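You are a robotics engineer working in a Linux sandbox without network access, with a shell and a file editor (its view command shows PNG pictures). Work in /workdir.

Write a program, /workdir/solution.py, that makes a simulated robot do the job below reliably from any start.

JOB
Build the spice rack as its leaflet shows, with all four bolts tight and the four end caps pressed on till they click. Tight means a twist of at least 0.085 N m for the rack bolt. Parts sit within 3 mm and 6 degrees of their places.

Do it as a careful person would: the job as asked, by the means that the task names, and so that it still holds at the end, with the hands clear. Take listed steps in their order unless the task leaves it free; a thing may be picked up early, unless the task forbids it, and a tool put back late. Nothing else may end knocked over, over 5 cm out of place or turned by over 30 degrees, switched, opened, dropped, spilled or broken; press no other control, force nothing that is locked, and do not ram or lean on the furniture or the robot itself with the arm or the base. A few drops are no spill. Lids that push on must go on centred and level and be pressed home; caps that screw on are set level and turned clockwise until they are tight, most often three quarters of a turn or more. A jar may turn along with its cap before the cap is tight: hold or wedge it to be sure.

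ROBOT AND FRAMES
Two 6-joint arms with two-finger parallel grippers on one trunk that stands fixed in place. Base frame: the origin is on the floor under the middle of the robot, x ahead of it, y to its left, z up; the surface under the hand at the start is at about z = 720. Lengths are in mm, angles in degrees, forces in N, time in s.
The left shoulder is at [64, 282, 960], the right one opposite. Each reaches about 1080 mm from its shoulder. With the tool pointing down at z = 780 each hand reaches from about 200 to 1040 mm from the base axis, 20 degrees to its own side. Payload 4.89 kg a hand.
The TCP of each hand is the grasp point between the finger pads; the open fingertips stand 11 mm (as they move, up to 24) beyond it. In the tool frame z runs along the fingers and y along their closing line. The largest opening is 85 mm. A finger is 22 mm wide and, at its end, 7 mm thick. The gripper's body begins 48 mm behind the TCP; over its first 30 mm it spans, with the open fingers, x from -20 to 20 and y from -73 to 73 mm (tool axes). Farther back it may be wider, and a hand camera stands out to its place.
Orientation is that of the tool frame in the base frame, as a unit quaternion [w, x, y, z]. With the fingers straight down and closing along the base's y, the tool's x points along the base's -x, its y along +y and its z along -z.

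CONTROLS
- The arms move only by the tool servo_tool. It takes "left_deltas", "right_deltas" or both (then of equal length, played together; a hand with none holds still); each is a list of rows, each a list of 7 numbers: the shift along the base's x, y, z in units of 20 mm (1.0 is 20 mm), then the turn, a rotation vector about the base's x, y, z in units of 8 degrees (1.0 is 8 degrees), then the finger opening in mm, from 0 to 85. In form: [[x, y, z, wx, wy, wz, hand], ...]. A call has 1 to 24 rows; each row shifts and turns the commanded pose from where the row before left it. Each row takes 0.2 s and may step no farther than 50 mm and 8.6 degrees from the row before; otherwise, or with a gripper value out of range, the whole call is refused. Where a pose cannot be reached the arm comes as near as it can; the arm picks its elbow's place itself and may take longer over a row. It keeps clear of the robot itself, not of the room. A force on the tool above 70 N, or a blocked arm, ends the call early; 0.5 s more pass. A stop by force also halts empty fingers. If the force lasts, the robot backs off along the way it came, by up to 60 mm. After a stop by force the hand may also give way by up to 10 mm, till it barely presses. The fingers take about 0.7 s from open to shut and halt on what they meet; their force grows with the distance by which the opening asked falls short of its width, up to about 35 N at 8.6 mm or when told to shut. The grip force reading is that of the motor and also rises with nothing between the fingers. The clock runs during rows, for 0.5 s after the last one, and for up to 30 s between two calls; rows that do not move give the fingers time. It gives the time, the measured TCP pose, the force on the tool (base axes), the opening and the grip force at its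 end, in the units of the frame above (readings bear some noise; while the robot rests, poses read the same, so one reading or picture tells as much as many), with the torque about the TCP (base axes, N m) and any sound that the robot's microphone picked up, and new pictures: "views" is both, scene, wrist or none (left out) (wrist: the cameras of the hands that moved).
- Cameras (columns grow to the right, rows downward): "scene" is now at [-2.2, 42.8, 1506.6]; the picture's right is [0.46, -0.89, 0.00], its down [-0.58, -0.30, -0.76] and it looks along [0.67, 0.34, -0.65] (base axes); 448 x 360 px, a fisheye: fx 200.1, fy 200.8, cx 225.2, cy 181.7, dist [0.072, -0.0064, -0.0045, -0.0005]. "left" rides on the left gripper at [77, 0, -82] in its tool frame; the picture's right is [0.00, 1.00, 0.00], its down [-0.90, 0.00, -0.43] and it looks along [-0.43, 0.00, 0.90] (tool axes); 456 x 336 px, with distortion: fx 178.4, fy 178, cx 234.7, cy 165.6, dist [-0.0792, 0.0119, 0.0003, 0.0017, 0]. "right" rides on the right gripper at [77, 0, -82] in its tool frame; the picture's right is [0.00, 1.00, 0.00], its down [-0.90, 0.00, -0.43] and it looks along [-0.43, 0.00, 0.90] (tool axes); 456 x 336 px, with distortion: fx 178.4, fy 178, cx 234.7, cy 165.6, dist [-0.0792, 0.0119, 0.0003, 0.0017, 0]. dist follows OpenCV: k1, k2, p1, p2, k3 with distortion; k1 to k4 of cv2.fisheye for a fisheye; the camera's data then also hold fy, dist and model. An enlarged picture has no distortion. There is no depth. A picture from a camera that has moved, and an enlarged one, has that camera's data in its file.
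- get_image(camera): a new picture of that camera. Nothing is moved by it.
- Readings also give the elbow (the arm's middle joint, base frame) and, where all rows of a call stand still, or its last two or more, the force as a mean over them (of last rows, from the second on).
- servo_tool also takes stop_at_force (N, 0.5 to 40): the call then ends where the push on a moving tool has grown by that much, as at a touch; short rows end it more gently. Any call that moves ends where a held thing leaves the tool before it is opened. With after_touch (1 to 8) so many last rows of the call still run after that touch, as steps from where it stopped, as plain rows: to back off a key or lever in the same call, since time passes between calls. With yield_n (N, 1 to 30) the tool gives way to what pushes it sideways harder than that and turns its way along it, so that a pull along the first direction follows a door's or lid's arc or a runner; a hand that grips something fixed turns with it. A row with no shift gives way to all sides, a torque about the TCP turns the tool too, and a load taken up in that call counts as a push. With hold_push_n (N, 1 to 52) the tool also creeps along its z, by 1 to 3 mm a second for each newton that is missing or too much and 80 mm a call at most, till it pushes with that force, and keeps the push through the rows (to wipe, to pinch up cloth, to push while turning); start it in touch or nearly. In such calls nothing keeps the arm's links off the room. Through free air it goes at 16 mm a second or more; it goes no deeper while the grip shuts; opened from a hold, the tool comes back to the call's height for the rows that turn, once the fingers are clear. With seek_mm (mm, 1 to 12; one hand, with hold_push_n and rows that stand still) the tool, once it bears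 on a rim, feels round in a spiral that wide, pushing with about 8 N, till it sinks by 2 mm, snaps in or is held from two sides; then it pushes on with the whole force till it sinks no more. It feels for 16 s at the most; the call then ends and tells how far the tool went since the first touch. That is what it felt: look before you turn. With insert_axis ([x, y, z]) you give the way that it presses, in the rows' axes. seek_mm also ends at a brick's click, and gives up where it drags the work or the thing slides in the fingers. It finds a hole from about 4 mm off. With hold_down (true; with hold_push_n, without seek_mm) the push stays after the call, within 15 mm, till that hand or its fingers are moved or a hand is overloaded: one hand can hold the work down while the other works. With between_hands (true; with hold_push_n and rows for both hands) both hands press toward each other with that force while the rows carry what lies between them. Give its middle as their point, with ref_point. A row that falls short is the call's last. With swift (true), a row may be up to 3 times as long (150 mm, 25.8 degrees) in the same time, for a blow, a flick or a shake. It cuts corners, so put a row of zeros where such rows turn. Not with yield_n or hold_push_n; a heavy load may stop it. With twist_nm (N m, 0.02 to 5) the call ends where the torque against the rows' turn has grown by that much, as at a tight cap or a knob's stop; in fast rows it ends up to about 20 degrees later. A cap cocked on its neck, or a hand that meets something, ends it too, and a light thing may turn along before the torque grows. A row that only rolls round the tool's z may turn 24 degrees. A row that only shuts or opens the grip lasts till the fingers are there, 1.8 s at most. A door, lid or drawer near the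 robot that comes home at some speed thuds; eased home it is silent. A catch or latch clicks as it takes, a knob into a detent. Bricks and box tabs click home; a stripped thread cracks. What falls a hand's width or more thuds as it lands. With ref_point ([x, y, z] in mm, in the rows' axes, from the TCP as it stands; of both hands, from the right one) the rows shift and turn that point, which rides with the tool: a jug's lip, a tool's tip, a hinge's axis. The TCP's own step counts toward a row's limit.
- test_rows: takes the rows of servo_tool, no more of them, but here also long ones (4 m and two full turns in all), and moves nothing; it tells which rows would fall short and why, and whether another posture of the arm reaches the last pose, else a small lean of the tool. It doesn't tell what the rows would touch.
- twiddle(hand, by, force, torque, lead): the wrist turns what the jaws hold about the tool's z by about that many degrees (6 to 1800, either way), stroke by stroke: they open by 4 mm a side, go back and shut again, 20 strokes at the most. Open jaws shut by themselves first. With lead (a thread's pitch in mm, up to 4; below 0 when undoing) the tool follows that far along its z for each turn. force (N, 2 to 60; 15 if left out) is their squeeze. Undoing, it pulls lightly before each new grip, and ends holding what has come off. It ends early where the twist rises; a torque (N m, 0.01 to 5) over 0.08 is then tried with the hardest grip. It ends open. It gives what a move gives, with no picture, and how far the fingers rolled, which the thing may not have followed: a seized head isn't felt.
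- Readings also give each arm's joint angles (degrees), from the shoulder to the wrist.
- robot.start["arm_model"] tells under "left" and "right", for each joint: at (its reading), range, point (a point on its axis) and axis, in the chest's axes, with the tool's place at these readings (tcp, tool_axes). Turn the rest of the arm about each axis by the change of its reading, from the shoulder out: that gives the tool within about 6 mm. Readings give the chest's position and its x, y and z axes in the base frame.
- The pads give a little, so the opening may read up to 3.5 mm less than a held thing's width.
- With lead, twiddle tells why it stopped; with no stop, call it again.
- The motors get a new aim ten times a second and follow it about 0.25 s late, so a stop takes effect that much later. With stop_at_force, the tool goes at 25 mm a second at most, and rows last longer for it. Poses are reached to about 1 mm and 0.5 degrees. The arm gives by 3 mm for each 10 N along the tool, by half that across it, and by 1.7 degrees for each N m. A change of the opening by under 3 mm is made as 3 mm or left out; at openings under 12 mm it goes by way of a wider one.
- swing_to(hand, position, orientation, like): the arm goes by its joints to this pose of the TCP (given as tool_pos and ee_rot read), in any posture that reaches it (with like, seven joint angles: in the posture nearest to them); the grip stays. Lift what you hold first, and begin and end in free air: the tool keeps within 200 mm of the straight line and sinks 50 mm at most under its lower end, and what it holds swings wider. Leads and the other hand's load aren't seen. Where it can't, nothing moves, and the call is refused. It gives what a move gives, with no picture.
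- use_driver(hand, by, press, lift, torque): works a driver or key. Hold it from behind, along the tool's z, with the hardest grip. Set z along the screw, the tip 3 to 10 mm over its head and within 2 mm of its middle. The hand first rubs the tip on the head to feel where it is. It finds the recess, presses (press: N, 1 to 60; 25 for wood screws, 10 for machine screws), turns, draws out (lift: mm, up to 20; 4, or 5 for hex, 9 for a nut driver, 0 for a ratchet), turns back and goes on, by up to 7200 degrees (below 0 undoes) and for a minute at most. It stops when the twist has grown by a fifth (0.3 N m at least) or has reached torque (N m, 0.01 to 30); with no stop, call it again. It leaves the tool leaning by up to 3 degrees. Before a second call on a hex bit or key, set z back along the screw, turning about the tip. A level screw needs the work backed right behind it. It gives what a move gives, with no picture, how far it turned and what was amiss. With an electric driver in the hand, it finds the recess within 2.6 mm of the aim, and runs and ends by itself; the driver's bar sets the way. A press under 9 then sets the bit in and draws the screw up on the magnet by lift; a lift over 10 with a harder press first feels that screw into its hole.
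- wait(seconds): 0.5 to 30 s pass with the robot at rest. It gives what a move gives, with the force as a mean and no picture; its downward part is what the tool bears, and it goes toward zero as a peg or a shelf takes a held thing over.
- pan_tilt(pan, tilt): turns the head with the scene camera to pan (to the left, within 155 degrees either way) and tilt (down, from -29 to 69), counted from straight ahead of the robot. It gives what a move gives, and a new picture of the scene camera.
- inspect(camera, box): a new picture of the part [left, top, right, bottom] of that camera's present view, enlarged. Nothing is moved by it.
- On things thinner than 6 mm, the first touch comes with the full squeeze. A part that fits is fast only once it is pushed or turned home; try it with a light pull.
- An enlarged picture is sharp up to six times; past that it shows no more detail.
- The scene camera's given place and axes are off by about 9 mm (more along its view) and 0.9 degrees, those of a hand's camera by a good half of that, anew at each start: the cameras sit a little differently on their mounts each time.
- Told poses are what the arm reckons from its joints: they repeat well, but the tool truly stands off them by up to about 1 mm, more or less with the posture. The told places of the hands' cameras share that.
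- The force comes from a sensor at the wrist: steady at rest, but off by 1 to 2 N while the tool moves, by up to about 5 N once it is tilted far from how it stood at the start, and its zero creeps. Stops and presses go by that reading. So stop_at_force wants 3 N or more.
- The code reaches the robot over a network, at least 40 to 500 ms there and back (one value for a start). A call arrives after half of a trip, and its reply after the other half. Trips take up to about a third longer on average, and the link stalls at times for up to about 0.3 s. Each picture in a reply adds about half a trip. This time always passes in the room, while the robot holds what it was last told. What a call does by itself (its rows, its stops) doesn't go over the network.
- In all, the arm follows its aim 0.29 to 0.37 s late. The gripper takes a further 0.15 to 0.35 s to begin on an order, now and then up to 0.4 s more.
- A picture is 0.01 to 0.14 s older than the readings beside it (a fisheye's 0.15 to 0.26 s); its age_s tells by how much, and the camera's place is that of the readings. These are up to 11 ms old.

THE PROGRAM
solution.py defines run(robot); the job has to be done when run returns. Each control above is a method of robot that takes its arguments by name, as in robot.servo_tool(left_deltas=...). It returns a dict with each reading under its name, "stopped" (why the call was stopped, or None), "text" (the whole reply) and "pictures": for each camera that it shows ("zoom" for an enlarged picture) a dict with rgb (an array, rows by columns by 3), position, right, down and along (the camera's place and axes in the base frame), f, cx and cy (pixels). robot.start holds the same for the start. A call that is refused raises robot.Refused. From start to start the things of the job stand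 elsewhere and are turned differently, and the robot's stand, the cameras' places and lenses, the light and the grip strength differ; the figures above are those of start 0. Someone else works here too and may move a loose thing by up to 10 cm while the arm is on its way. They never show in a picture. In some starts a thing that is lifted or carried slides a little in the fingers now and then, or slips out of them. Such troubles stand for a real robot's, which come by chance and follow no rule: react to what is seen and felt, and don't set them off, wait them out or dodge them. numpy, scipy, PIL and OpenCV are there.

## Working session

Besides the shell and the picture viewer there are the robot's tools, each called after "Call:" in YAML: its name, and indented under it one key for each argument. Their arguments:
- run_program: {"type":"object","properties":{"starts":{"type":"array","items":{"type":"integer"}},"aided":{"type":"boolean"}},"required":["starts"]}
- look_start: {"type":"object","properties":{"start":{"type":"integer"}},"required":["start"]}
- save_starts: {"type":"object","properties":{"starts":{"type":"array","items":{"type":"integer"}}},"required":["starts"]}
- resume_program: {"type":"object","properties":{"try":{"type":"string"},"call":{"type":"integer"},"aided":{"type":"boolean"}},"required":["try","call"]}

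Start 0 reads:
time: 0.0
left_tool_pos: [568.3, 301.8, 971.6]
left_ee_rot: [0.0, -0.001, 1.0, 0.0]
left_ft_force: [0.0, 0.0, 0.0]
left_torque: [0.0, 0.0, 0.0]
left_opening: 85.2
left_grasp_force: 0.0
left_joint angles: [-1.8, 6.8, 0.0, 108.6, 115.4, 90.0, -1.7]
left_elbow: [110.0, 415.0, 1381.9]
right_tool_pos: [632.5, -295.2, 1061.2]
right_ee_rot: [0.0, -0.001, 1.0, 0.0]
right_ft_force: [0.0, 0.0, 0.0]
right_torque: [0.0, 0.0, 0.0]
right_opening: 85.2
right_grasp_force: 0.0
right_joint angles: [-0.9, 11.5, 0.0, 89.2, 100.8, 90.0, -1.0]
right_elbow: [145.0, -414.1, 1375.9]
chest position: [-0.1, 0.0, 960.1]
chest axes: [[1.0, 0.0004, 0.0], [-0.0004, 1.0, 0.0], [0.0, 0.0, 1.0]]
head pan, tilt: [27.1, 40.9]
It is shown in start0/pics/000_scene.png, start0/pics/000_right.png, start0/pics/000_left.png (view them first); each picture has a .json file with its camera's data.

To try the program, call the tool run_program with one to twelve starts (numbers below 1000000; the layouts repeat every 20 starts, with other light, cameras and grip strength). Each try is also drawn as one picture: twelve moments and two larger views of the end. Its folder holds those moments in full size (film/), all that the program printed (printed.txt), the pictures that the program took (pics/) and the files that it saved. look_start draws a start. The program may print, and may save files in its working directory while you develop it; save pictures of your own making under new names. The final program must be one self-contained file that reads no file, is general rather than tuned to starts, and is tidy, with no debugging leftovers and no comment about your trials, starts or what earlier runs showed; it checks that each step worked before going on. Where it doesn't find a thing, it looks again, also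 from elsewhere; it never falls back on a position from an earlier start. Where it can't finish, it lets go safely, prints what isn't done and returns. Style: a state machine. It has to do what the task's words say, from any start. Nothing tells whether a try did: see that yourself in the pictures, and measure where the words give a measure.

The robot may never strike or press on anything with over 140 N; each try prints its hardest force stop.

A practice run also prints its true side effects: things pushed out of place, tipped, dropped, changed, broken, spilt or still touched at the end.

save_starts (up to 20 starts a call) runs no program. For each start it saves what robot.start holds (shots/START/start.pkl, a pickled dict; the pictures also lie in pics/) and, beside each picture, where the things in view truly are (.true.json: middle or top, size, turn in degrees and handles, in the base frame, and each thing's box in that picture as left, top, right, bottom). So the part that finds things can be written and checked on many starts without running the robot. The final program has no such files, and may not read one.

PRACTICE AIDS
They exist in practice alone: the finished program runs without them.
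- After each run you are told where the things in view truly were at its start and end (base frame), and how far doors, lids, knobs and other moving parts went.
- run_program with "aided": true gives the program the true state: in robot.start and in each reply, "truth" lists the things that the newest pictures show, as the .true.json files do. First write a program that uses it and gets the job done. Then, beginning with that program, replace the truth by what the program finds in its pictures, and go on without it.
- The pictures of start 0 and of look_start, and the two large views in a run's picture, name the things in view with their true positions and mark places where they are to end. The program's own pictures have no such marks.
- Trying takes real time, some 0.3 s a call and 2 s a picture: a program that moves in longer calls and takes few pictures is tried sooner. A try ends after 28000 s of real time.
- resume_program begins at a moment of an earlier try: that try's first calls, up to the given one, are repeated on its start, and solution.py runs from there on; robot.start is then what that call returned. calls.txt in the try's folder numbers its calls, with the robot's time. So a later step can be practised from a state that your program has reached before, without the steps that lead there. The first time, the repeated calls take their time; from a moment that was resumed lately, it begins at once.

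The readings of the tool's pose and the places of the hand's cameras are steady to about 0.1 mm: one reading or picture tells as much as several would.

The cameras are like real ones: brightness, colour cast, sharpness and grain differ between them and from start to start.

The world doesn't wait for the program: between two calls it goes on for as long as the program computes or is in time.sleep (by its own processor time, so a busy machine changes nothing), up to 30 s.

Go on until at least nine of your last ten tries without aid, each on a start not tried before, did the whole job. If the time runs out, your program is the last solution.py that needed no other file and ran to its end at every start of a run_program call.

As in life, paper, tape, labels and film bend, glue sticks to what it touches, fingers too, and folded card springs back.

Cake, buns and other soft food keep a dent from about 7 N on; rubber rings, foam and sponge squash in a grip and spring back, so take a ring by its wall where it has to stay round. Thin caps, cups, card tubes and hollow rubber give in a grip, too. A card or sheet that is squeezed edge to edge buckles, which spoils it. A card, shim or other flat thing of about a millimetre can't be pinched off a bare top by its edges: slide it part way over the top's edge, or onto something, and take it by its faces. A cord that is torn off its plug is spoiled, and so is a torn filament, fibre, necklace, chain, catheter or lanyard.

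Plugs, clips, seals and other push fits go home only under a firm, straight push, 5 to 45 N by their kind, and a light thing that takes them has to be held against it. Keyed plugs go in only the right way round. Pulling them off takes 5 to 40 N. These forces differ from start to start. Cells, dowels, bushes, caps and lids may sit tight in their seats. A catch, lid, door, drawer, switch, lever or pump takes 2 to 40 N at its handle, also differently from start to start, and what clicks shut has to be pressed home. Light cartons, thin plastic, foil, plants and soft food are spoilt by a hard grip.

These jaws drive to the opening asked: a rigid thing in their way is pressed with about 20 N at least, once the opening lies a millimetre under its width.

```bash
cd /workdir && ls -laR . | head -50 && cat start0/pics/*.json && nproc && free -g && python3 -c "import cv2, numpy, scipy, sys; print(cv2.__version__, numpy.__version__, scipy.__version__, sys.version)"
```

```text
.:
total 16
drwxr-xr-x  4 agent agent 4096 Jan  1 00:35 .
drwxr-xr-x 22 root  root  4096 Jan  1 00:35 ..
drwxr-xr-x  2 agent agent 4096 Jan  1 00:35 pics
drwxr-xr-x  3 agent agent 4096 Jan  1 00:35 start0

./pics:
total 8
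drwxr-xr-x 2 agent agent 4096 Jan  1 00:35 .
drwxr-xr-x 4 agent agent 4096 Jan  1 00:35 ..

./start0:
total 12
drwxr-xr-x 3 agent agent 4096 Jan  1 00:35 .
drwxr-xr-x 4 agent agent 4096 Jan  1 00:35 ..
drwxr-xr-x 2 agent agent 4096 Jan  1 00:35 pics

./start0/pics:
total 684
drwxr-xr-x 2 agent agent   4096 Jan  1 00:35 .
drwxr-xr-x 3 agent agent   4096 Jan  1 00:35 ..
-rw-r--r-- 1 agent agent    271 Jan  1  1970 000_left.json
-rw-r--r-- 1 agent agent 189276 Jan  1  1970 000_left.png
-rw-r--r-- 1 agent agent    272 Jan  1  1970 000_right.json
-rw-r--r-- 1 agent agent 253578 Jan  1  1970 000_right.png
-rw-r--r-- 1 agent agent    271 Jan  1  1970 000_scene.json
-rw-r--r-- 1 agent agent 230233 Jan  1  1970 000_scene.png
{"position": [491.0, 301.8, 1052.3], "right": [-0.0018, 1.0, 0.0022], "down": [0.9026, 0.0006, 0.4304], "along": [0.4304, 0.0027, -0.9026], "f": 178.4, "cx": 234.7, "cy": 165.6, "fy": 178.0, "dist": [-0.0792, 0.0119, 0.0003, 0.0017, 0], "model": "radial", "age_s": 0.025}{"position": [555.1, -294.9, 1142.7], "right": [-0.0021, 1.0, 0.0021], "down": [0.9024, 0.0009, 0.4308], "along": [0.4308, 0.0028, -0.9024], "f": 178.4, "cx": 234.7, "cy": 165.6, "fy": 178.0, "dist": [-0.0792, 0.0119, 0.0003, 0.0017, 0], "model": "radial", "age_s": 0.045}{"position": [-2.2, 42.8, 1506.6], "right": [0.4557, -0.8902, 0.0], "down": [-0.5828, -0.2984, -0.7558], "along": [0.6728, 0.3444, -0.6548], "f": 200.1, "cx": 225.2, "cy": 181.7, "fy": 200.8, "dist": [0.072, -0.0064, -0.0045, -0.0005], "model": "fisheye", "age_s": 0.179}2
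               total        used        free      shared  buff/cache   available
Mem:               3           0           3           0           0           3
Swap:              0           0           0
4.12.0 2.3.5 1.16.1 3.13.15 (main, Aug  5 2026, 12:25:43) [GCC 15.3.0]
```

View /workdir/start0/pics/000_scene.png

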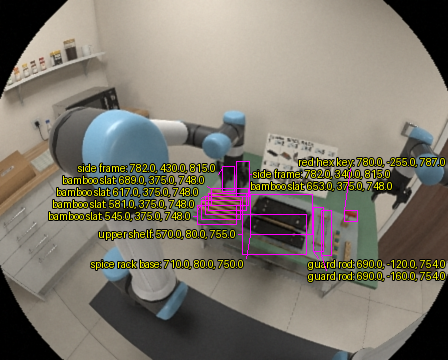

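View /workdir/start0/pics/000_left.png

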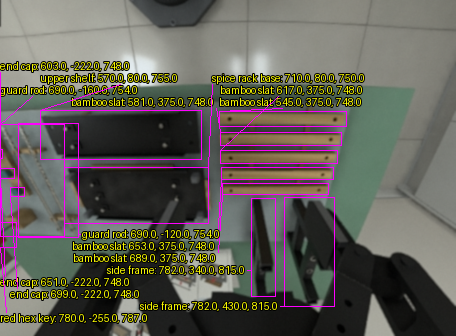

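View /workdir/start0/pics/000_right.png

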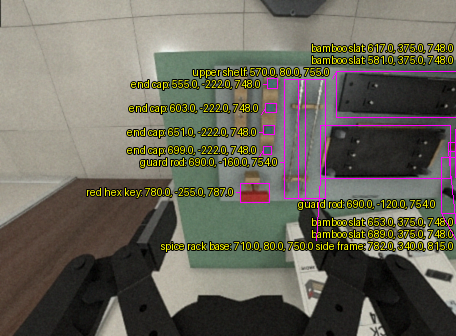

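Call:
save_starts:
  starts: [0,1,2,3,4,5,6,7,8,9]

```text
shots/0: start.pkl, pics/000_scene.true.json, pics/000_right.true.json, pics/000_left.true.json
shots/1: start.pkl, pics/000_scene.true.json, pics/000_right.true.json, pics/000_left.true.json
shots/2: start.pkl, pics/000_scene.true.json, pics/000_right.true.json, pics/000_left.true.json
shots/3: start.pkl, pics/000_scene.true.json, pics/000_right.true.json, pics/000_left.true.json
shots/4: start.pkl, pics/000_scene.true.json, pics/000_right.true.json, pics/000_left.true.json
shots/5: start.pkl, pics/000_scene.true.json, pics/000_right.true.json, pics/000_left.true.json
shots/6: start.pkl, pics/000_scene.true.json, pics/000_right.true.json, pics/000_left.true.json
shots/7: start.pkl, pics/000_scene.true.json, pics/000_right.true.json, pics/000_left.true.json
shots/8: start.pkl, pics/000_scene.true.json, pics/000_right.true.json, pics/000_left.true.json
shots/9: start.pkl, pics/000_scene.true.json, pics/000_right.true.json, pics/000_left.true.json
```

```bash
cd /workdir && ls -R shots/0 && cat shots/0/pics/000_scene.true.json && echo && python3 -c "
import pickle
s=pickle.load(open('shots/0/start.pkl','rb'))
for k,v in s.items():
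    if k=='pictures':
        for c,p in v.items(): print(c,{a:(b if a!='rgb' else b.shape) for a,b in p.items()})
    else: print(k,':',v)
"
```

```text
shots/0:
pics
start.pkl

shots/0/pics:
000_left.json
000_left.png
000_left.true.json
000_right.json
000_right.png
000_right.true.json
000_scene.json
000_scene.png
000_scene.true.json
{"time_s": 0.0, "things": [{"name": "bamboo slat", "centre": [545.0, 375.0, 748.0], "size": [216.0, 18.0, 14.0], "yaw": -90.0, "tilt": 0, "foot_top_z": [741.0, 755.0], "box": [197, 205, 236, 224]}, {"name": "bamboo slat", "centre": [581.0, 375.0, 748.0], "size": [216.0, 18.0, 14.0], "yaw": -90.0, "tilt": 0, "foot_top_z": [741.0, 755.0], "box": [201, 200, 240, 219]}, {"name": "bamboo slat", "centre": [617.0, 375.0, 748.0], "size": [216.0, 18.0, 14.0], "yaw": -90.0, "tilt": 0, "foot_top_z": [741.0, 755.0], "box": [205, 196, 242, 214]}, {"name": "bamboo slat", "centre": [653.0, 375.0, 748.0], "size": [216.0, 18.0, 14.0], "yaw": -90.0, "tilt": 0, "foot_top_z": [741.0, 755.0], "box": [208, 193, 246, 210]}, {"name": "bamboo slat", "centre": [689.0, 375.0, 748.0], "size": [216.0, 18.0, 14.0], "yaw": -90.0, "tilt": 0, "foot_top_z": [741.0, 755.0], "box": [211, 188, 248, 205]}, {"name": "side frame", "centre": [782.0, 430.0, 815.0], "size": [19.0, 119.0, 160.0], "yaw": -90.0, "tilt": 0, "foot_top_z": [735.0, 895.0], "box": [222, 166, 234, 191]}, {"name": "guard rod", "centre": [690.0, -120.0, 754.0], "size": [289.0, 12.0, 12.0], "yaw": 0.0, "tilt": 9, "foot_top_z": [747.0, 761.0], "box": [313, 207, 323, 251]}, {"name": "side frame", "centre": [782.0, 340.0, 815.0], "size": [19.0, 119.0, 160.0], "yaw": -90.0, "tilt": 0, "foot_top_z": [735.0, 895.0], "box": [236, 161, 249, 196]}, {"name": "guard rod", "centre": [690.0, -160.0, 754.0], "size": [289.0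, 12.0, 12.0], "yaw": 0.0, "tilt": 9, "foot_top_z": [747.0, 761.0], "box": [321, 210, 331, 255]}, {"name": "upper shelf", "centre": [570.0, 80.0, 755.0], "size": [297.0, 79.0, 25.0], "yaw": -90.0, "tilt": 0, "foot_top_z": [743.0, 768.0], "box": [242, 214, 306, 254]}, {"name": "end cap", "centre": [555.0, -222.0, 748.0], "size": [19.0, 19.0, 19.0], "yaw": -90.0, "tilt": 0, "foot_top_z": [739.0, 758.0]}, {"name": "end cap", "centre": [603.0, -222.0, 748.0], "size": [19.0, 19.0, 19.0], "yaw": -90.0, "tilt": 0, "foot_top_z": [739.0, 758.0]}, {"name": "end cap", "centre": [651.0, -222.0, 748.0], "size": [19.0, 19.0, 19.0], "yaw": -90.0, "tilt": 0, "foot_top_z": [739.0, 758.0]}, {"name": "end cap", "centre": [699.0, -222.0, 748.0], "size": [19.0, 19.0, 19.0], "yaw": -90.0, "tilt": 0, "foot_top_z": [739.0, 758.0]}, {"name": "red hex key", "centre": [780.0, -255.0, 787.0], "size": [20.0, 62.0, 95.0], "yaw": 0.0, "tilt": 0, "foot_top_z": [740.0, 835.0], "box": [344, 210, 357, 221]}, {"name": "spice rack base", "centre": [710.0, 80.0, 750.0], "size": [300.0, 130.0, 30.0], "yaw": -90.0, "tilt": 0, "foot_top_z": [735.0, 765.0], "box": [250, 194, 312, 234]}]}
stopped : None
text : time: 0.0
left_tool_pos: [568.3, 301.8, 971.6]
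left_ee_rot: [0.0, -0.001, 1.0, 0.0]
left_ft_force: [0.0, 0.0, 0.0]
left_torque: [0.0, 0.0, 0.0]
left_opening: 85.2
left_grasp_force: 0.0
left_joint angles: [-1.8, 6.8, 0.0, 108.6, 115.4, 90.0, -1.7]
left_elbow: [110.0, 415.0, 1381.9]
right_tool_pos: [632.5, -295.2, 1061.2]
right_ee_rot: [0.0, -0.001, 1.0, 0.0]
right_ft_force: [0.0, 0.0, 0.0]
right_torque: [0.0, 0.0, 0.0]
right_opening: 85.2
right_grasp_force: 0.0
right_joint angles: [-0.9, 11.5, 0.0, 89.2, 100.8, 90.0, -1.0]
right_elbow: [145.0, -414.1, 1375.9]
chest position: [-0.1, 0.0, 960.1]
chest axes: [[1.0, 0.0004, 0.0], [-0.0004, 1.0, 0.0], [0.0, 0.0, 1.0]]
head pan, tilt: [27.1, 40.9]
time : 0.0
left_tool_pos : [568.3, 301.8, 971.6]
left_ee_rot : [0.0, -0.001, 1.0, 0.0]
left_ft_force : [0.0, 0.0, 0.0]
left_torque : [0.0, 0.0, 0.0]
left_opening : 85.2
left_grasp_force : 0.0
left_joint angles : [-1.8, 6.8, 0.0, 108.6, 115.4, 90.0, -1.7]
left_elbow : [110.0, 415.0, 1381.9]
right_tool_pos : [632.5, -295.2, 1061.2]
right_ee_rot : [0.0, -0.001, 1.0, 0.0]
right_ft_force : [0.0, 0.0, 0.0]
right_torque : [0.0, 0.0, 0.0]
right_opening : 85.2
right_grasp_force : 0.0
right_joint angles : [-0.9, 11.5, 0.0, 89.2, 100.8, 90.0, -1.0]
right_elbow : [145.0, -414.1, 1375.9]
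chest position : [-0.1, 0.0, 960.1]
chest axes : [[1.0, 0.0004, 0.0], [-0.0004, 1.0, 0.0], [0.0, 0.0, 1.0]]
head pan, tilt : [27.1, 40.9]
scene {'position': array([  -2.2,   42.8, 1506.6]), 'right': array([ 0.4557, -0.8902,  0.    ]), 'down': array([-0.5828, -0.2984, -0.7558]), 'along': array([ 0.6728,  0.3444, -0.6548]), 'f': 200.1, 'cx': 225.2, 'cy': 181.7, 'fy': 200.8, 'dist': array([ 0.072 , -0.0064, -0.0045, -0.0005]), 'model': 'fisheye', 'age_s': 0.179, 'rgb': (360, 448, 3)}
right {'position': array([ 555.1, -294.9, 1142.7]), 'right': array([-0.0021,  1.    ,  0.0021]), 'down': array([9.024e-01, 9.000e-04, 4.308e-01]), 'along': array([ 0.4308,  0.0028, -0.9024]), 'f': 178.4, 'cx': 234.7, 'cy': 165.6, 'fy': 178.0, 'dist': array([-0.0792,  0.0119,  0.0003,  0.0017,  0.    ]), 'model': 'radial', 'age_s': 0.045, 'rgb': (336, 456, 3)}
left {'position': array([ 491. ,  301.8, 1052.3]), 'right': array([-0.0018,  1.    ,  0.0022]), 'down': array([9.026e-01, 6.000e-04, 4.304e-01]), 'along': array([ 0.4304,  0.0027, -0.9026]), 'f': 178.4, 'cx': 234.7, 'cy': 165.6, 'fy': 178.0, 'dist': array([-0.0792,  0.0119,  0.0003,  0.0017,  0.    ]), 'model': 'radial', 'age_s': 0.025, 'rgb': (336, 456, 3)}
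arm_model : {'left': {'at': [-1.77, 6.81, 0.0, 108.62, 115.42, 90.01, -1.74], 'range': [[-170.0, 170.0], [-95.0, 112.0], [0.0, 0.0], [2.0, 164.0], [-66.0, 273.0], [-170.0, 170.0], [-175.0, 175.0]], 'point': [[60.0, 420.0, 0.0], [64.3, 282.1, 0.0], [64.3, 282.1, 0.0], [110.6, 414.6, 422.0], [464.5, 425.5, 253.7], [468.4, 298.6, 253.7], [568.3, 301.7, 153.7]], 'axis': [[0.0, 0.0, -1.0], [-0.0309, 0.9995, 0.0], [0.0, 0.0, 0.0], [-0.0309, 0.9995, 0.0], [0.0309, -0.9995, 0.0], [0.9995, 0.0309, -0.0001], [0.0001, -0.0002, 1.0]], 'slides': [False, False, False, False, False, False, False], 'tcp': [568.3, 301.7, 11.6], 'tool_axes': [[-1.0, -0.0006, 0.0001], [-0.0006, 1.0, 0.0002], [-0.0001, 0.0002, -1.0]]}, 'right': {'at': [-0.93, 11.55, 0.0, 89.21, 100.75, 90.0, -0.95], 'range': [[-170.0, 170.0], [-95.0, 112.0], [0.0, 0.0], [2.0, 164.0], [-66.0, 273.0], [-170.0, 170.0], [-175.0, 175.0]], 'point': [[60.0, -420.0, 0.0], [62.2, -282.0, 0.0], [62.2, -282.0, 0.0], [145.2, -414.4, 416.4], [530.2, -420.6, 343.2], [532.3, -293.6, 343.2], [632.3, -295.2, 243.2]], 'axis': [[0.0, 0.0, 1.0], [0.0162, 0.9999, 0.0], [0.0, 0.0, 0.0], [0.0162, 0.9999, 0.0], [-0.0162, -0.9999, 0.0], [-0.9999, 0.0162, 0.0001], [-0.0001, 0.0, -1.0]], 'slides': [False, False, False, False, False, False, False], 'tcp': [632.3, -295.2, 101.2], 'tool_axes': [[-1.0, -0.0005, 0.0001], [-0.0005, 1.0, 0.0], [-0.0001, 0.0, -1.0]]}}
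```

Call:
save_starts:
  starts: [10,11,12,13,14,15,16,17,18,19]

```text
shots/10: start.pkl, pics/000_scene.true.json, pics/000_right.true.json, pics/000_left.true.json
shots/11: start.pkl, pics/000_scene.true.json, pics/000_right.true.json, pics/000_left.true.json
shots/12: start.pkl, pics/000_scene.true.json, pics/000_right.true.json, pics/000_left.true.json
shots/13: start.pkl, pics/000_scene.true.json, pics/000_right.true.json, pics/000_left.true.json
shots/14: start.pkl, pics/000_scene.true.json, pics/000_right.true.json, pics/000_left.true.json
shots/15: start.pkl, pics/000_scene.true.json, pics/000_right.true.json, pics/000_left.true.json
shots/16: start.pkl, pics/000_scene.true.json, pics/000_right.true.json, pics/000_left.true.json
shots/17: start.pkl, pics/000_scene.true.json, pics/000_right.true.json, pics/000_left.true.json
shots/18: start.pkl, pics/000_scene.true.json, pics/000_right.true.json, pics/000_left.true.json
shots/19: start.pkl, pics/000_scene.true.json, pics/000_right.true.json, pics/000_left.true.json
```

```bash
cd /workdir && python3 -c "
import json,pickle
for i in range(10):
    th={}
    for c in ['scene','left','right']:
        for t in json.load(open(f'shots/{i}/pics/000_{c}.true.json'))['things']:
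            th[(t['name'],tuple(t['centre']))]=t
    s=pickle.load(open(f'shots/{i}/start.pkl','rb'))
    print('---',i,s['left_tool_pos'],s['right_tool_pos'],s['head pan, tilt'],s['chest position'],s['chest axes'][0])
    for k in sorted(th): 
        t=th[k]; print('  ',t['name'],t['centre'],t['size'],t['yaw'],t['tilt'],t['foot_top_z'], {a:b for a,b in t.items() if a not in ('name','centre','size','yaw','tilt','foot_top_z','box')})
"
python3 -c "
from PIL import Image
W=Image.new('RGB',(1360*1,360*4))
for i in range(4):
    x=0
    for c in ['scene','left','right']:
        im=Image.open(f'/workdir/shots/{i}/pics/000_{c}.png'); W.paste(im,(x,360*i)); x+=im.width
W.save('/tmp/m.png')
"
```

```text
--- 0 [568.3, 301.8, 971.6] [632.5, -295.2, 1061.2] [27.1, 40.9] [-0.1, 0.0, 960.1] [1.0, 0.0004, 0.0]
   bamboo slat [545.0, 375.0, 748.0] [216.0, 18.0, 14.0] -90.0 0 [741.0, 755.0] {}
   bamboo slat [581.0, 375.0, 748.0] [216.0, 18.0, 14.0] -90.0 0 [741.0, 755.0] {}
   bamboo slat [617.0, 375.0, 748.0] [216.0, 18.0, 14.0] -90.0 0 [741.0, 755.0] {}
   bamboo slat [653.0, 375.0, 748.0] [216.0, 18.0, 14.0] -90.0 0 [741.0, 755.0] {}
   bamboo slat [689.0, 375.0, 748.0] [216.0, 18.0, 14.0] -90.0 0 [741.0, 755.0] {}
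   end cap [555.0, -222.0, 748.0] [19.0, 19.0, 19.0] -90.0 0 [739.0, 758.0] {}
   end cap [603.0, -222.0, 748.0] [19.0, 19.0, 19.0] -90.0 0 [739.0, 758.0] {}
   end cap [651.0, -222.0, 748.0] [19.0, 19.0, 19.0] -90.0 0 [739.0, 758.0] {}
   end cap [699.0, -222.0, 748.0] [19.0, 19.0, 19.0] -90.0 0 [739.0, 758.0] {}
   guard rod [690.0, -160.0, 754.0] [289.0, 12.0, 12.0] 0.0 9 [747.0, 761.0] {}
   guard rod [690.0, -120.0, 754.0] [289.0, 12.0, 12.0] 0.0 9 [747.0, 761.0] {}
   red hex key [780.0, -255.0, 787.0] [20.0, 62.0, 95.0] 0.0 0 [740.0, 835.0] {}
   side frame [782.0, 340.0, 815.0] [19.0, 119.0, 160.0] -90.0 0 [735.0, 895.0] {}
   side frame [782.0, 430.0, 815.0] [19.0, 119.0, 160.0] -90.0 0 [735.0, 895.0] {}
   spice rack base [710.0, 80.0, 750.0] [300.0, 130.0, 30.0] -90.0 0 [735.0, 765.0] {}
   upper shelf [570.0, 80.0, 755.0] [297.0, 79.0, 25.0] -90.0 0 [743.0, 768.0] {}
--- 1 [643.6, 150.5, 984.4] [691.1, -402.5, 990.1] [-18.9, 32.5] [-0.0, -0.0, 960.0] [1.0, 0.0, 0.0]
   bamboo slat [495.0, 275.0, 748.0] [216.0, 18.0, 14.0] -90.0 0 [741.0, 755.0] {}
   bamboo slat [531.0, 275.0, 748.0] [216.0, 18.0, 14.0] -90.0 0 [741.0, 755.0] {}
   bamboo slat [567.0, 275.0, 748.0] [216.0, 18.0, 14.0] -90.0 0 [741.0, 755.0] {}
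   bamboo slat [603.0, 275.0, 748.0] [216.0, 18.0, 14.0] -90.0 0 [741.0, 755.0] {}
   bamboo slat [639.0, 275.0, 748.0] [216.0, 18.0, 14.0] -90.0 0 [741.0, 755.0] {}
   end cap [505.0, -322.0, 748.0] [19.0, 19.0, 19.0] -90.0 0 [739.0, 758.0] {}
   end cap [553.0, -322.0, 748.0] [19.0, 19.0, 19.0] -90.0 0 [739.0, 758.0] {}
   end cap [601.0, -322.0, 748.0] [19.0, 19.0, 19.0] -90.0 0 [739.0, 758.0] {}
   guard rod [640.0, -260.0, 754.0] [289.0, 12.0, 12.0] 0.0 9 [747.0, 761.0] {}
   guard rod [640.0, -220.0, 754.0] [289.0, 12.0, 12.0] 0.0 9 [747.0, 761.0] {}
   rack bolt [500.0, -385.0, 749.0] [10.0, 10.0, 17.0] -90.0 0 [740.0, 757.0] {}
   rack bolt [535.0, -385.0, 749.0] [10.0, 10.0, 17.0] -90.0 0 [740.0, 757.0] {}
   rack bolt [570.0, -385.0, 749.0] [10.0, 10.0, 17.0] -90.0 0 [740.0, 757.0] {}
   side frame [732.0, 240.0, 815.0] [19.0, 119.0, 160.0] -90.0 0 [735.0, 895.0] {}
   side frame [732.0, 330.0, 815.0] [19.0, 119.0, 160.0] -90.0 0 [735.0, 895.0] {}
   upper shelf [520.0, -20.0, 755.0] [297.0, 79.0, 25.0] -90.0 0 [743.0, 768.0] {}
--- 2 [638.4, 427.1, 1055.7] [623.0, -136.9, 1067.3] [11.5, 43.5] [0.0, -0.1, 960.0] [1.0, 0.0, 0.0]
   bamboo slat [595.0, 425.0, 748.0] [216.0, 18.0, 14.0] -90.0 0 [741.0, 755.0] {}
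   bamboo slat [631.0, 425.0, 748.0] [216.0, 18.0, 14.0] -90.0 0 [741.0, 755.0] {}
   bamboo slat [667.0, 425.0, 748.0] [216.0, 18.0, 14.0] -90.0 0 [741.0, 755.0] {}
   bamboo slat [703.0, 425.0, 748.0] [216.0, 18.0, 14.0] -90.0 0 [741.0, 755.0] {}
   bamboo slat [739.0, 425.0, 748.0] [216.0, 18.0, 14.0] -90.0 0 [741.0, 755.0] {}
   end cap [605.0, -172.0, 748.0] [19.0, 19.0, 19.0] -90.0 0 [739.0, 758.0] {}
   end cap [653.0, -172.0, 748.0] [19.0, 19.0, 19.0] -90.0 0 [739.0, 758.0] {}
   end cap [701.0, -172.0, 748.0] [19.0, 19.0, 19.0] -90.0 0 [739.0, 758.0] {}
   end cap [749.0, -172.0, 748.0] [19.0, 19.0, 19.0] -90.0 0 [739.0, 758.0] {}
   guard rod [740.0, -110.0, 754.0] [289.0, 12.0, 12.0] 0.0 9 [747.0, 761.0] {}
   guard rod [740.0, -70.0, 754.0] [289.0, 12.0, 12.0] 0.0 9 [747.0, 761.0] {}
   red hex key [830.0, -205.0, 787.0] [20.0, 62.0, 95.0] 0.0 0 [740.0, 835.0] {}
   side frame [832.0, 390.0, 815.0] [19.0, 119.0, 160.0] -90.0 0 [735.0, 895.0] {}
   side frame [832.0, 480.0, 815.0] [19.0, 119.0, 160.0] -90.0 0 [735.0, 895.0] {}
   spice rack board [740.0, 130.0, 747.0] [840.0, 340.0, 55.0] -90.0 0 [720.0, 775.0] {}
   upper shelf [620.0, 130.0, 755.0] [297.0, 79.0, 25.0] -90.0 0 [743.0, 768.0] {}
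--- 3 [618.6, 222.8, 984.2] [680.4, -352.4, 992.2] [-10.4, 51.8] [-0.1, 0.0, 960.0] [1.0, 0.0, 0.0]
   bamboo slat [595.0, 325.0, 748.0] [216.0, 18.0, 14.0] -90.0 0 [741.0, 755.0] {}
   bamboo slat [631.0, 325.0, 748.0] [216.0, 18.0, 14.0] -90.0 0 [741.0, 755.0] {}
   bamboo slat [667.0, 325.0, 748.0] [216.0, 18.0, 14.0] -90.0 0 [741.0, 755.0] {}
   bamboo slat [703.0, 325.0, 748.0] [216.0, 18.0, 14.0] -90.0 0 [741.0, 755.0] {}
   bamboo slat [739.0, 325.0, 748.0] [216.0, 18.0, 14.0] -90.0 0 [741.0, 755.0] {}
   end cap [605.0, -272.0, 748.0] [19.0, 19.0, 19.0] -90.0 0 [739.0, 758.0] {}
   end cap [653.0, -272.0, 748.0] [19.0, 19.0, 19.0] -90.0 0 [739.0, 758.0] {}
   end cap [701.0, -272.0, 748.0] [19.0, 19.0, 19.0] -90.0 0 [739.0, 758.0] {}
   guard rod [740.0, -210.0, 754.0] [289.0, 12.0, 12.0] 0.0 9 [747.0, 761.0] {}
   guard rod [740.0, -170.0, 754.0] [289.0, 12.0, 12.0] 0.0 9 [747.0, 761.0] {}
   rack bolt [600.0, -335.0, 749.0] [10.0, 10.0, 17.0] -90.0 0 [740.0, 757.0] {}
   rack bolt [635.0, -335.0, 749.0] [10.0, 10.0, 17.0] -90.0 0 [740.0, 757.0] {}
   rack bolt [705.0, -335.0, 749.0] [10.0, 10.0, 17.0] -90.0 0 [740.0, 757.0] {}
   side frame [832.0, 290.0, 815.0] [19.0, 119.0, 160.0] -90.0 0 [735.0, 895.0] {}
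   side frame [832.0, 380.0, 815.0] [19.0, 119.0, 160.0] -90.0 0 [735.0, 895.0] {}
   upper shelf [620.0, 30.0, 755.0] [297.0, 79.0, 25.0] -90.0 0 [743.0, 768.0] {}
--- 4 [544.0, 135.0, 1065.4] [633.7, -354.0, 1073.8] [-21.2, 62.7] [0.2, -0.0, 959.9] [1.0, 0.0, 0.0]
   bamboo slat [545.0, 275.0, 748.0] [216.0, 18.0, 14.0] -90.0 0 [741.0, 755.0] {}
   bamboo slat [581.0, 275.0, 748.0] [216.0, 18.0, 14.0] -90.0 0 [741.0, 755.0] {}
   bamboo slat [617.0, 275.0, 748.0] [216.0, 18.0, 14.0] -90.0 0 [741.0, 755.0] {}
   bamboo slat [653.0, 275.0, 748.0] [216.0, 18.0, 14.0] -90.0 0 [741.0, 755.0] {}
   bamboo slat [689.0, 275.0, 748.0] [216.0, 18.0, 14.0] -90.0 0 [741.0, 755.0] {}
   end cap [555.0, -322.0, 748.0] [19.0, 19.0, 19.0] -90.0 0 [739.0, 758.0] {}
   end cap [603.0, -322.0, 748.0] [19.0, 19.0, 19.0] -90.0 0 [739.0, 758.0] {}
   end cap [651.0, -322.0, 748.0] [19.0, 19.0, 19.0] -90.0 0 [739.0, 758.0] {}
   end cap [699.0, -322.0, 748.0] [19.0, 19.0, 19.0] -90.0 0 [739.0, 758.0] {}
   guard rod [690.0, -260.0, 754.0] [289.0, 12.0, 12.0] 0.0 9 [747.0, 761.0] {}
   guard rod [690.0, -220.0, 754.0] [289.0, 12.0, 12.0] 0.0 9 [747.0, 761.0] {}
   rack bolt [550.0, -385.0, 749.0] [10.0, 10.0, 17.0] -90.0 0 [740.0, 757.0] {}
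   red hex key [780.0, -355.0, 787.0] [20.0, 62.0, 95.0] 0.0 0 [740.0, 835.0] {}
   side frame [782.0, 240.0, 815.0] [19.0, 119.0, 160.0] -90.0 0 [735.0, 895.0] {}
   side frame [782.0, 330.0, 815.0] [19.0, 119.0, 160.0] -90.0 0 [735.0, 895.0] {}
   upper shelf [570.0, -20.0, 755.0] [297.0, 79.0, 25.0] -90.0 0 [743.0, 768.0] {}
--- 5 [581.5, 212.5, 1050.1] [622.9, -270.5, 992.9] [22.8, 36.4] [-0.1, -0.1, 960.0] [1.0, 0.0, 0.0]
   bamboo slat [595.0, 325.0, 748.0] [216.0, 18.0, 14.0] -90.0 0 [741.0, 755.0] {}
   bamboo slat [631.0, 325.0, 748.0] [216.0, 18.0, 14.0] -90.0 0 [741.0, 755.0] {}
   bamboo slat [667.0, 325.0, 748.0] [216.0, 18.0, 14.0] -90.0 0 [741.0, 755.0] {}
   bamboo slat [703.0, 325.0, 748.0] [216.0, 18.0, 14.0] -90.0 0 [741.0, 755.0] {}
   bamboo slat [739.0, 325.0, 748.0] [216.0, 18.0, 14.0] -90.0 0 [741.0, 755.0] {}
   end cap [605.0, -272.0, 748.0] [19.0, 19.0, 19.0] -90.0 0 [739.0, 758.0] {}
   end cap [653.0, -272.0, 748.0] [19.0, 19.0, 19.0] -90.0 0 [739.0, 758.0] {}
   end cap [701.0, -272.0, 748.0] [19.0, 19.0, 19.0] -90.0 0 [739.0, 758.0] {}
   guard rod [740.0, -210.0, 754.0] [289.0, 12.0, 12.0] 0.0 9 [747.0, 761.0] {}
   guard rod [740.0, -170.0, 754.0] [289.0, 12.0, 12.0] 0.0 9 [747.0, 761.0] {}
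   rack bolt [600.0, -335.0, 749.0] [10.0, 10.0, 17.0] -90.0 0 [740.0, 757.0] {}
   rack bolt [635.0, -335.0, 749.0] [10.0, 10.0, 17.0] -90.0 0 [740.0, 757.0] {}
   rack bolt [670.0, -335.0, 749.0] [10.0, 10.0, 17.0] -90.0 0 [740.0, 757.0] {}
   side frame [832.0, 290.0, 815.0] [19.0, 119.0, 160.0] -90.0 0 [735.0, 895.0] {}
   side frame [832.0, 380.0, 815.0] [19.0, 119.0, 160.0] -90.0 0 [735.0, 895.0] {}
   upper shelf [620.0, 30.0, 755.0] [297.0, 79.0, 25.0] -90.0 0 [743.0, 768.0] {}
--- 6 [570.9, 372.1, 1017.4] [548.3, -116.7, 1032.5] [24.9, 54.6] [-0.0, 0.2, 959.9] [1.0, 0.0, 0.0]
   bamboo slat [445.0, 425.0, 748.0] [216.0, 18.0, 14.0] -90.0 0 [741.0, 755.0] {}
   bamboo slat [481.0, 425.0, 748.0] [216.0, 18.0, 14.0] -90.0 0 [741.0, 755.0] {}
   bamboo slat [517.0, 425.0, 748.0] [216.0, 18.0, 14.0] -90.0 0 [741.0, 755.0] {}
   bamboo slat [553.0, 425.0, 748.0] [216.0, 18.0, 14.0] -90.0 0 [741.0, 755.0] {}
   bamboo slat [589.0, 425.0, 748.0] [216.0, 18.0, 14.0] -90.0 0 [741.0, 755.0] {}
   end cap [455.0, -172.0, 748.0] [19.0, 19.0, 19.0] -90.0 0 [739.0, 758.0] {}
   end cap [503.0, -172.0, 748.0] [19.0, 19.0, 19.0] -90.0 0 [739.0, 758.0] {}
   end cap [551.0, -172.0, 748.0] [19.0, 19.0, 19.0] -90.0 0 [739.0, 758.0] {}
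   end cap [599.0, -172.0, 748.0] [19.0, 19.0, 19.0] -90.0 0 [739.0, 758.0] {}
   guard rod [590.0, -110.0, 754.0] [289.0, 12.0, 12.0] 0.0 9 [747.0, 761.0] {}
   guard rod [590.0, -70.0, 754.0] [289.0, 12.0, 12.0] 0.0 9 [747.0, 761.0] {}
   rack bolt [450.0, -235.0, 749.0] [10.0, 10.0, 17.0] -90.0 0 [740.0, 757.0] {}
   red hex key [680.0, -205.0, 787.0] [20.0, 62.0, 95.0] 0.0 0 [740.0, 835.0] {}
   side frame [682.0, 390.0, 815.0] [19.0, 119.0, 160.0] -90.0 0 [735.0, 895.0] {}
   side frame [682.0, 480.0, 815.0] [19.0, 119.0, 160.0] -90.0 0 [735.0, 895.0] {}
   upper shelf [470.0, 130.0, 755.0] [297.0, 79.0, 25.0] -90.0 0 [743.0, 768.0] {}
--- 7 [611.3, 118.6, 1055.2] [518.7, -343.8, 1024.0] [-0.4, 48.4] [-0.0, 0.0, 960.0] [1.0, 0.0, 0.0]
   bamboo slat [445.0, 275.0, 748.0] [216.0, 18.0, 14.0] -90.0 0 [741.0, 755.0] {}
   bamboo slat [481.0, 275.0, 748.0] [216.0, 18.0, 14.0] -90.0 0 [741.0, 755.0] {}
   bamboo slat [517.0, 275.0, 748.0] [216.0, 18.0, 14.0] -90.0 0 [741.0, 755.0] {}
   bamboo slat [553.0, 275.0, 748.0] [216.0, 18.0, 14.0] -90.0 0 [741.0, 755.0] {}
   bamboo slat [589.0, 275.0, 748.0] [216.0, 18.0, 14.0] -90.0 0 [741.0, 755.0] {}
   end cap [455.0, -322.0, 748.0] [19.0, 19.0, 19.0] -90.0 0 [739.0, 758.0] {}
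   end cap [503.0, -322.0, 748.0] [19.0, 19.0, 19.0] -90.0 0 [739.0, 758.0] {}
   end cap [551.0, -322.0, 748.0] [19.0, 19.0, 19.0] -90.0 0 [739.0, 758.0] {}
   guard rod [590.0, -260.0, 754.0] [289.0, 12.0, 12.0] 0.0 9 [747.0, 761.0] {}
   guard rod [590.0, -220.0, 754.0] [289.0, 12.0, 12.0] 0.0 9 [747.0, 761.0] {}
   rack bolt [450.0, -385.0, 749.0] [10.0, 10.0, 17.0] -90.0 0 [740.0, 757.0] {}
   rack bolt [485.0, -385.0, 749.0] [10.0, 10.0, 17.0] -90.0 0 [740.0, 757.0] {}
   rack bolt [520.0, -385.0, 749.0] [10.0, 10.0, 17.0] -90.0 0 [740.0, 757.0] {}
   side frame [682.0, 240.0, 815.0] [19.0, 119.0, 160.0] -90.0 0 [735.0, 895.0] {}
   side frame [682.0, 330.0, 815.0] [19.0, 119.0, 160.0] -90.0 0 [735.0, 895.0] {}
   upper shelf [470.0, -20.0, 755.0] [297.0, 79.0, 25.0] -90.0 0 [743.0, 768.0] {}
--- 8 [588.4, 207.2, 989.5] [536.2, -164.4, 1049.5] [26.1, 28.2] [0.0, -0.2, 960.1] [1.0, 0.0, 0.0]
   bamboo slat [495.0, 375.0, 748.0] [216.0, 18.0, 14.0] -90.0 0 [741.0, 755.0] {}
   bamboo slat [531.0, 375.0, 748.0] [216.0, 18.0, 14.0] -90.0 0 [741.0, 755.0] {}
   bamboo slat [567.0, 375.0, 748.0] [216.0, 18.0, 14.0] -90.0 0 [741.0, 755.0] {}
   bamboo slat [603.0, 375.0, 748.0] [216.0, 18.0, 14.0] -90.0 0 [741.0, 755.0] {}
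   bamboo slat [639.0, 375.0, 748.0] [216.0, 18.0, 14.0] -90.0 0 [741.0, 755.0] {}
   end cap [505.0, -222.0, 748.0] [19.0, 19.0, 19.0] -90.0 0 [739.0, 758.0] {}
   end cap [553.0, -222.0, 748.0] [19.0, 19.0, 19.0] -90.0 0 [739.0, 758.0] {}
   end cap [601.0, -222.0, 748.0] [19.0, 19.0, 19.0] -90.0 0 [739.0, 758.0] {}
   end cap [649.0, -222.0, 748.0] [19.0, 19.0, 19.0] -90.0 0 [739.0, 758.0] {}
   guard rod [640.0, -160.0, 754.0] [289.0, 12.0, 12.0] 0.0 9 [747.0, 761.0] {}
   guard rod [640.0, -120.0, 754.0] [289.0, 12.0, 12.0] 0.0 9 [747.0, 761.0] {}
   rack bolt [605.0, -285.0, 749.0] [10.0, 10.0, 17.0] -90.0 0 [740.0, 757.0] {}
   side frame [732.0, 340.0, 815.0] [19.0, 119.0, 160.0] -90.0 0 [735.0, 895.0] {}
   side frame [732.0, 430.0, 815.0] [19.0, 119.0, 160.0] -90.0 0 [735.0, 895.0] {}
   spice rack base [660.0, 80.0, 750.0] [300.0, 130.0, 30.0] -90.0 0 [735.0, 765.0] {}
   upper shelf [520.0, 80.0, 755.0] [297.0, 79.0, 25.0] -90.0 0 [743.0, 768.0] {}
--- 9 [691.7, 206.6, 999.6] [616.6, -483.8, 973.9] [11.3, 63.7] [0.1, 0.0, 960.0] [1.0, 0.0004, 0.0]
   bamboo slat [645.0, 225.0, 748.0] [216.0, 18.0, 14.0] -90.0 0 [741.0, 755.0] {}
   bamboo slat [681.0, 225.0, 748.0] [216.0, 18.0, 14.0] -90.0 0 [741.0, 755.0] {}
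   bamboo slat [717.0, 225.0, 748.0] [216.0, 18.0, 14.0] -90.0 0 [741.0, 755.0] {}
   bamboo slat [753.0, 225.0, 748.0] [216.0, 18.0, 14.0] -90.0 0 [741.0, 755.0] {}
   bamboo slat [789.0, 225.0, 748.0] [216.0, 18.0, 14.0] -90.0 0 [741.0, 755.0] {}
   end cap [655.0, -372.0, 748.0] [19.0, 19.0, 19.0] -90.0 0 [739.0, 758.0] {}
   end cap [703.0, -372.0, 748.0] [19.0, 19.0, 19.0] -90.0 0 [739.0, 758.0] {}
   end cap [751.0, -372.0, 748.0] [19.0, 19.0, 19.0] -90.0 0 [739.0, 758.0] {}
   guard rod [790.0, -310.0, 754.0] [289.0, 12.0, 12.0] 0.0 9 [747.0, 761.0] {}
   guard rod [790.0, -270.0, 754.0] [289.0, 12.0, 12.0] 0.0 9 [747.0, 761.0] {}
   rack bolt [650.0, -435.0, 749.0] [10.0, 10.0, 17.0] -90.0 0 [740.0, 757.0] {}
   rack bolt [685.0, -435.0, 749.0] [10.0, 10.0, 17.0] -90.0 0 [740.0, 757.0] {}
   rack bolt [720.0, -435.0, 749.0] [10.0, 10.0, 17.0] -90.0 0 [740.0, 757.0] {}
   side frame [882.0, 190.0, 815.0] [19.0, 119.0, 160.0] -90.0 0 [735.0, 895.0] {}
   side frame [882.0, 280.0, 815.0] [19.0, 119.0, 160.0] -90.0 0 [735.0, 895.0] {}
   upper shelf [670.0, -70.0, 755.0] [297.0, 79.0, 25.0] -90.0 0 [743.0, 768.0] {}
```

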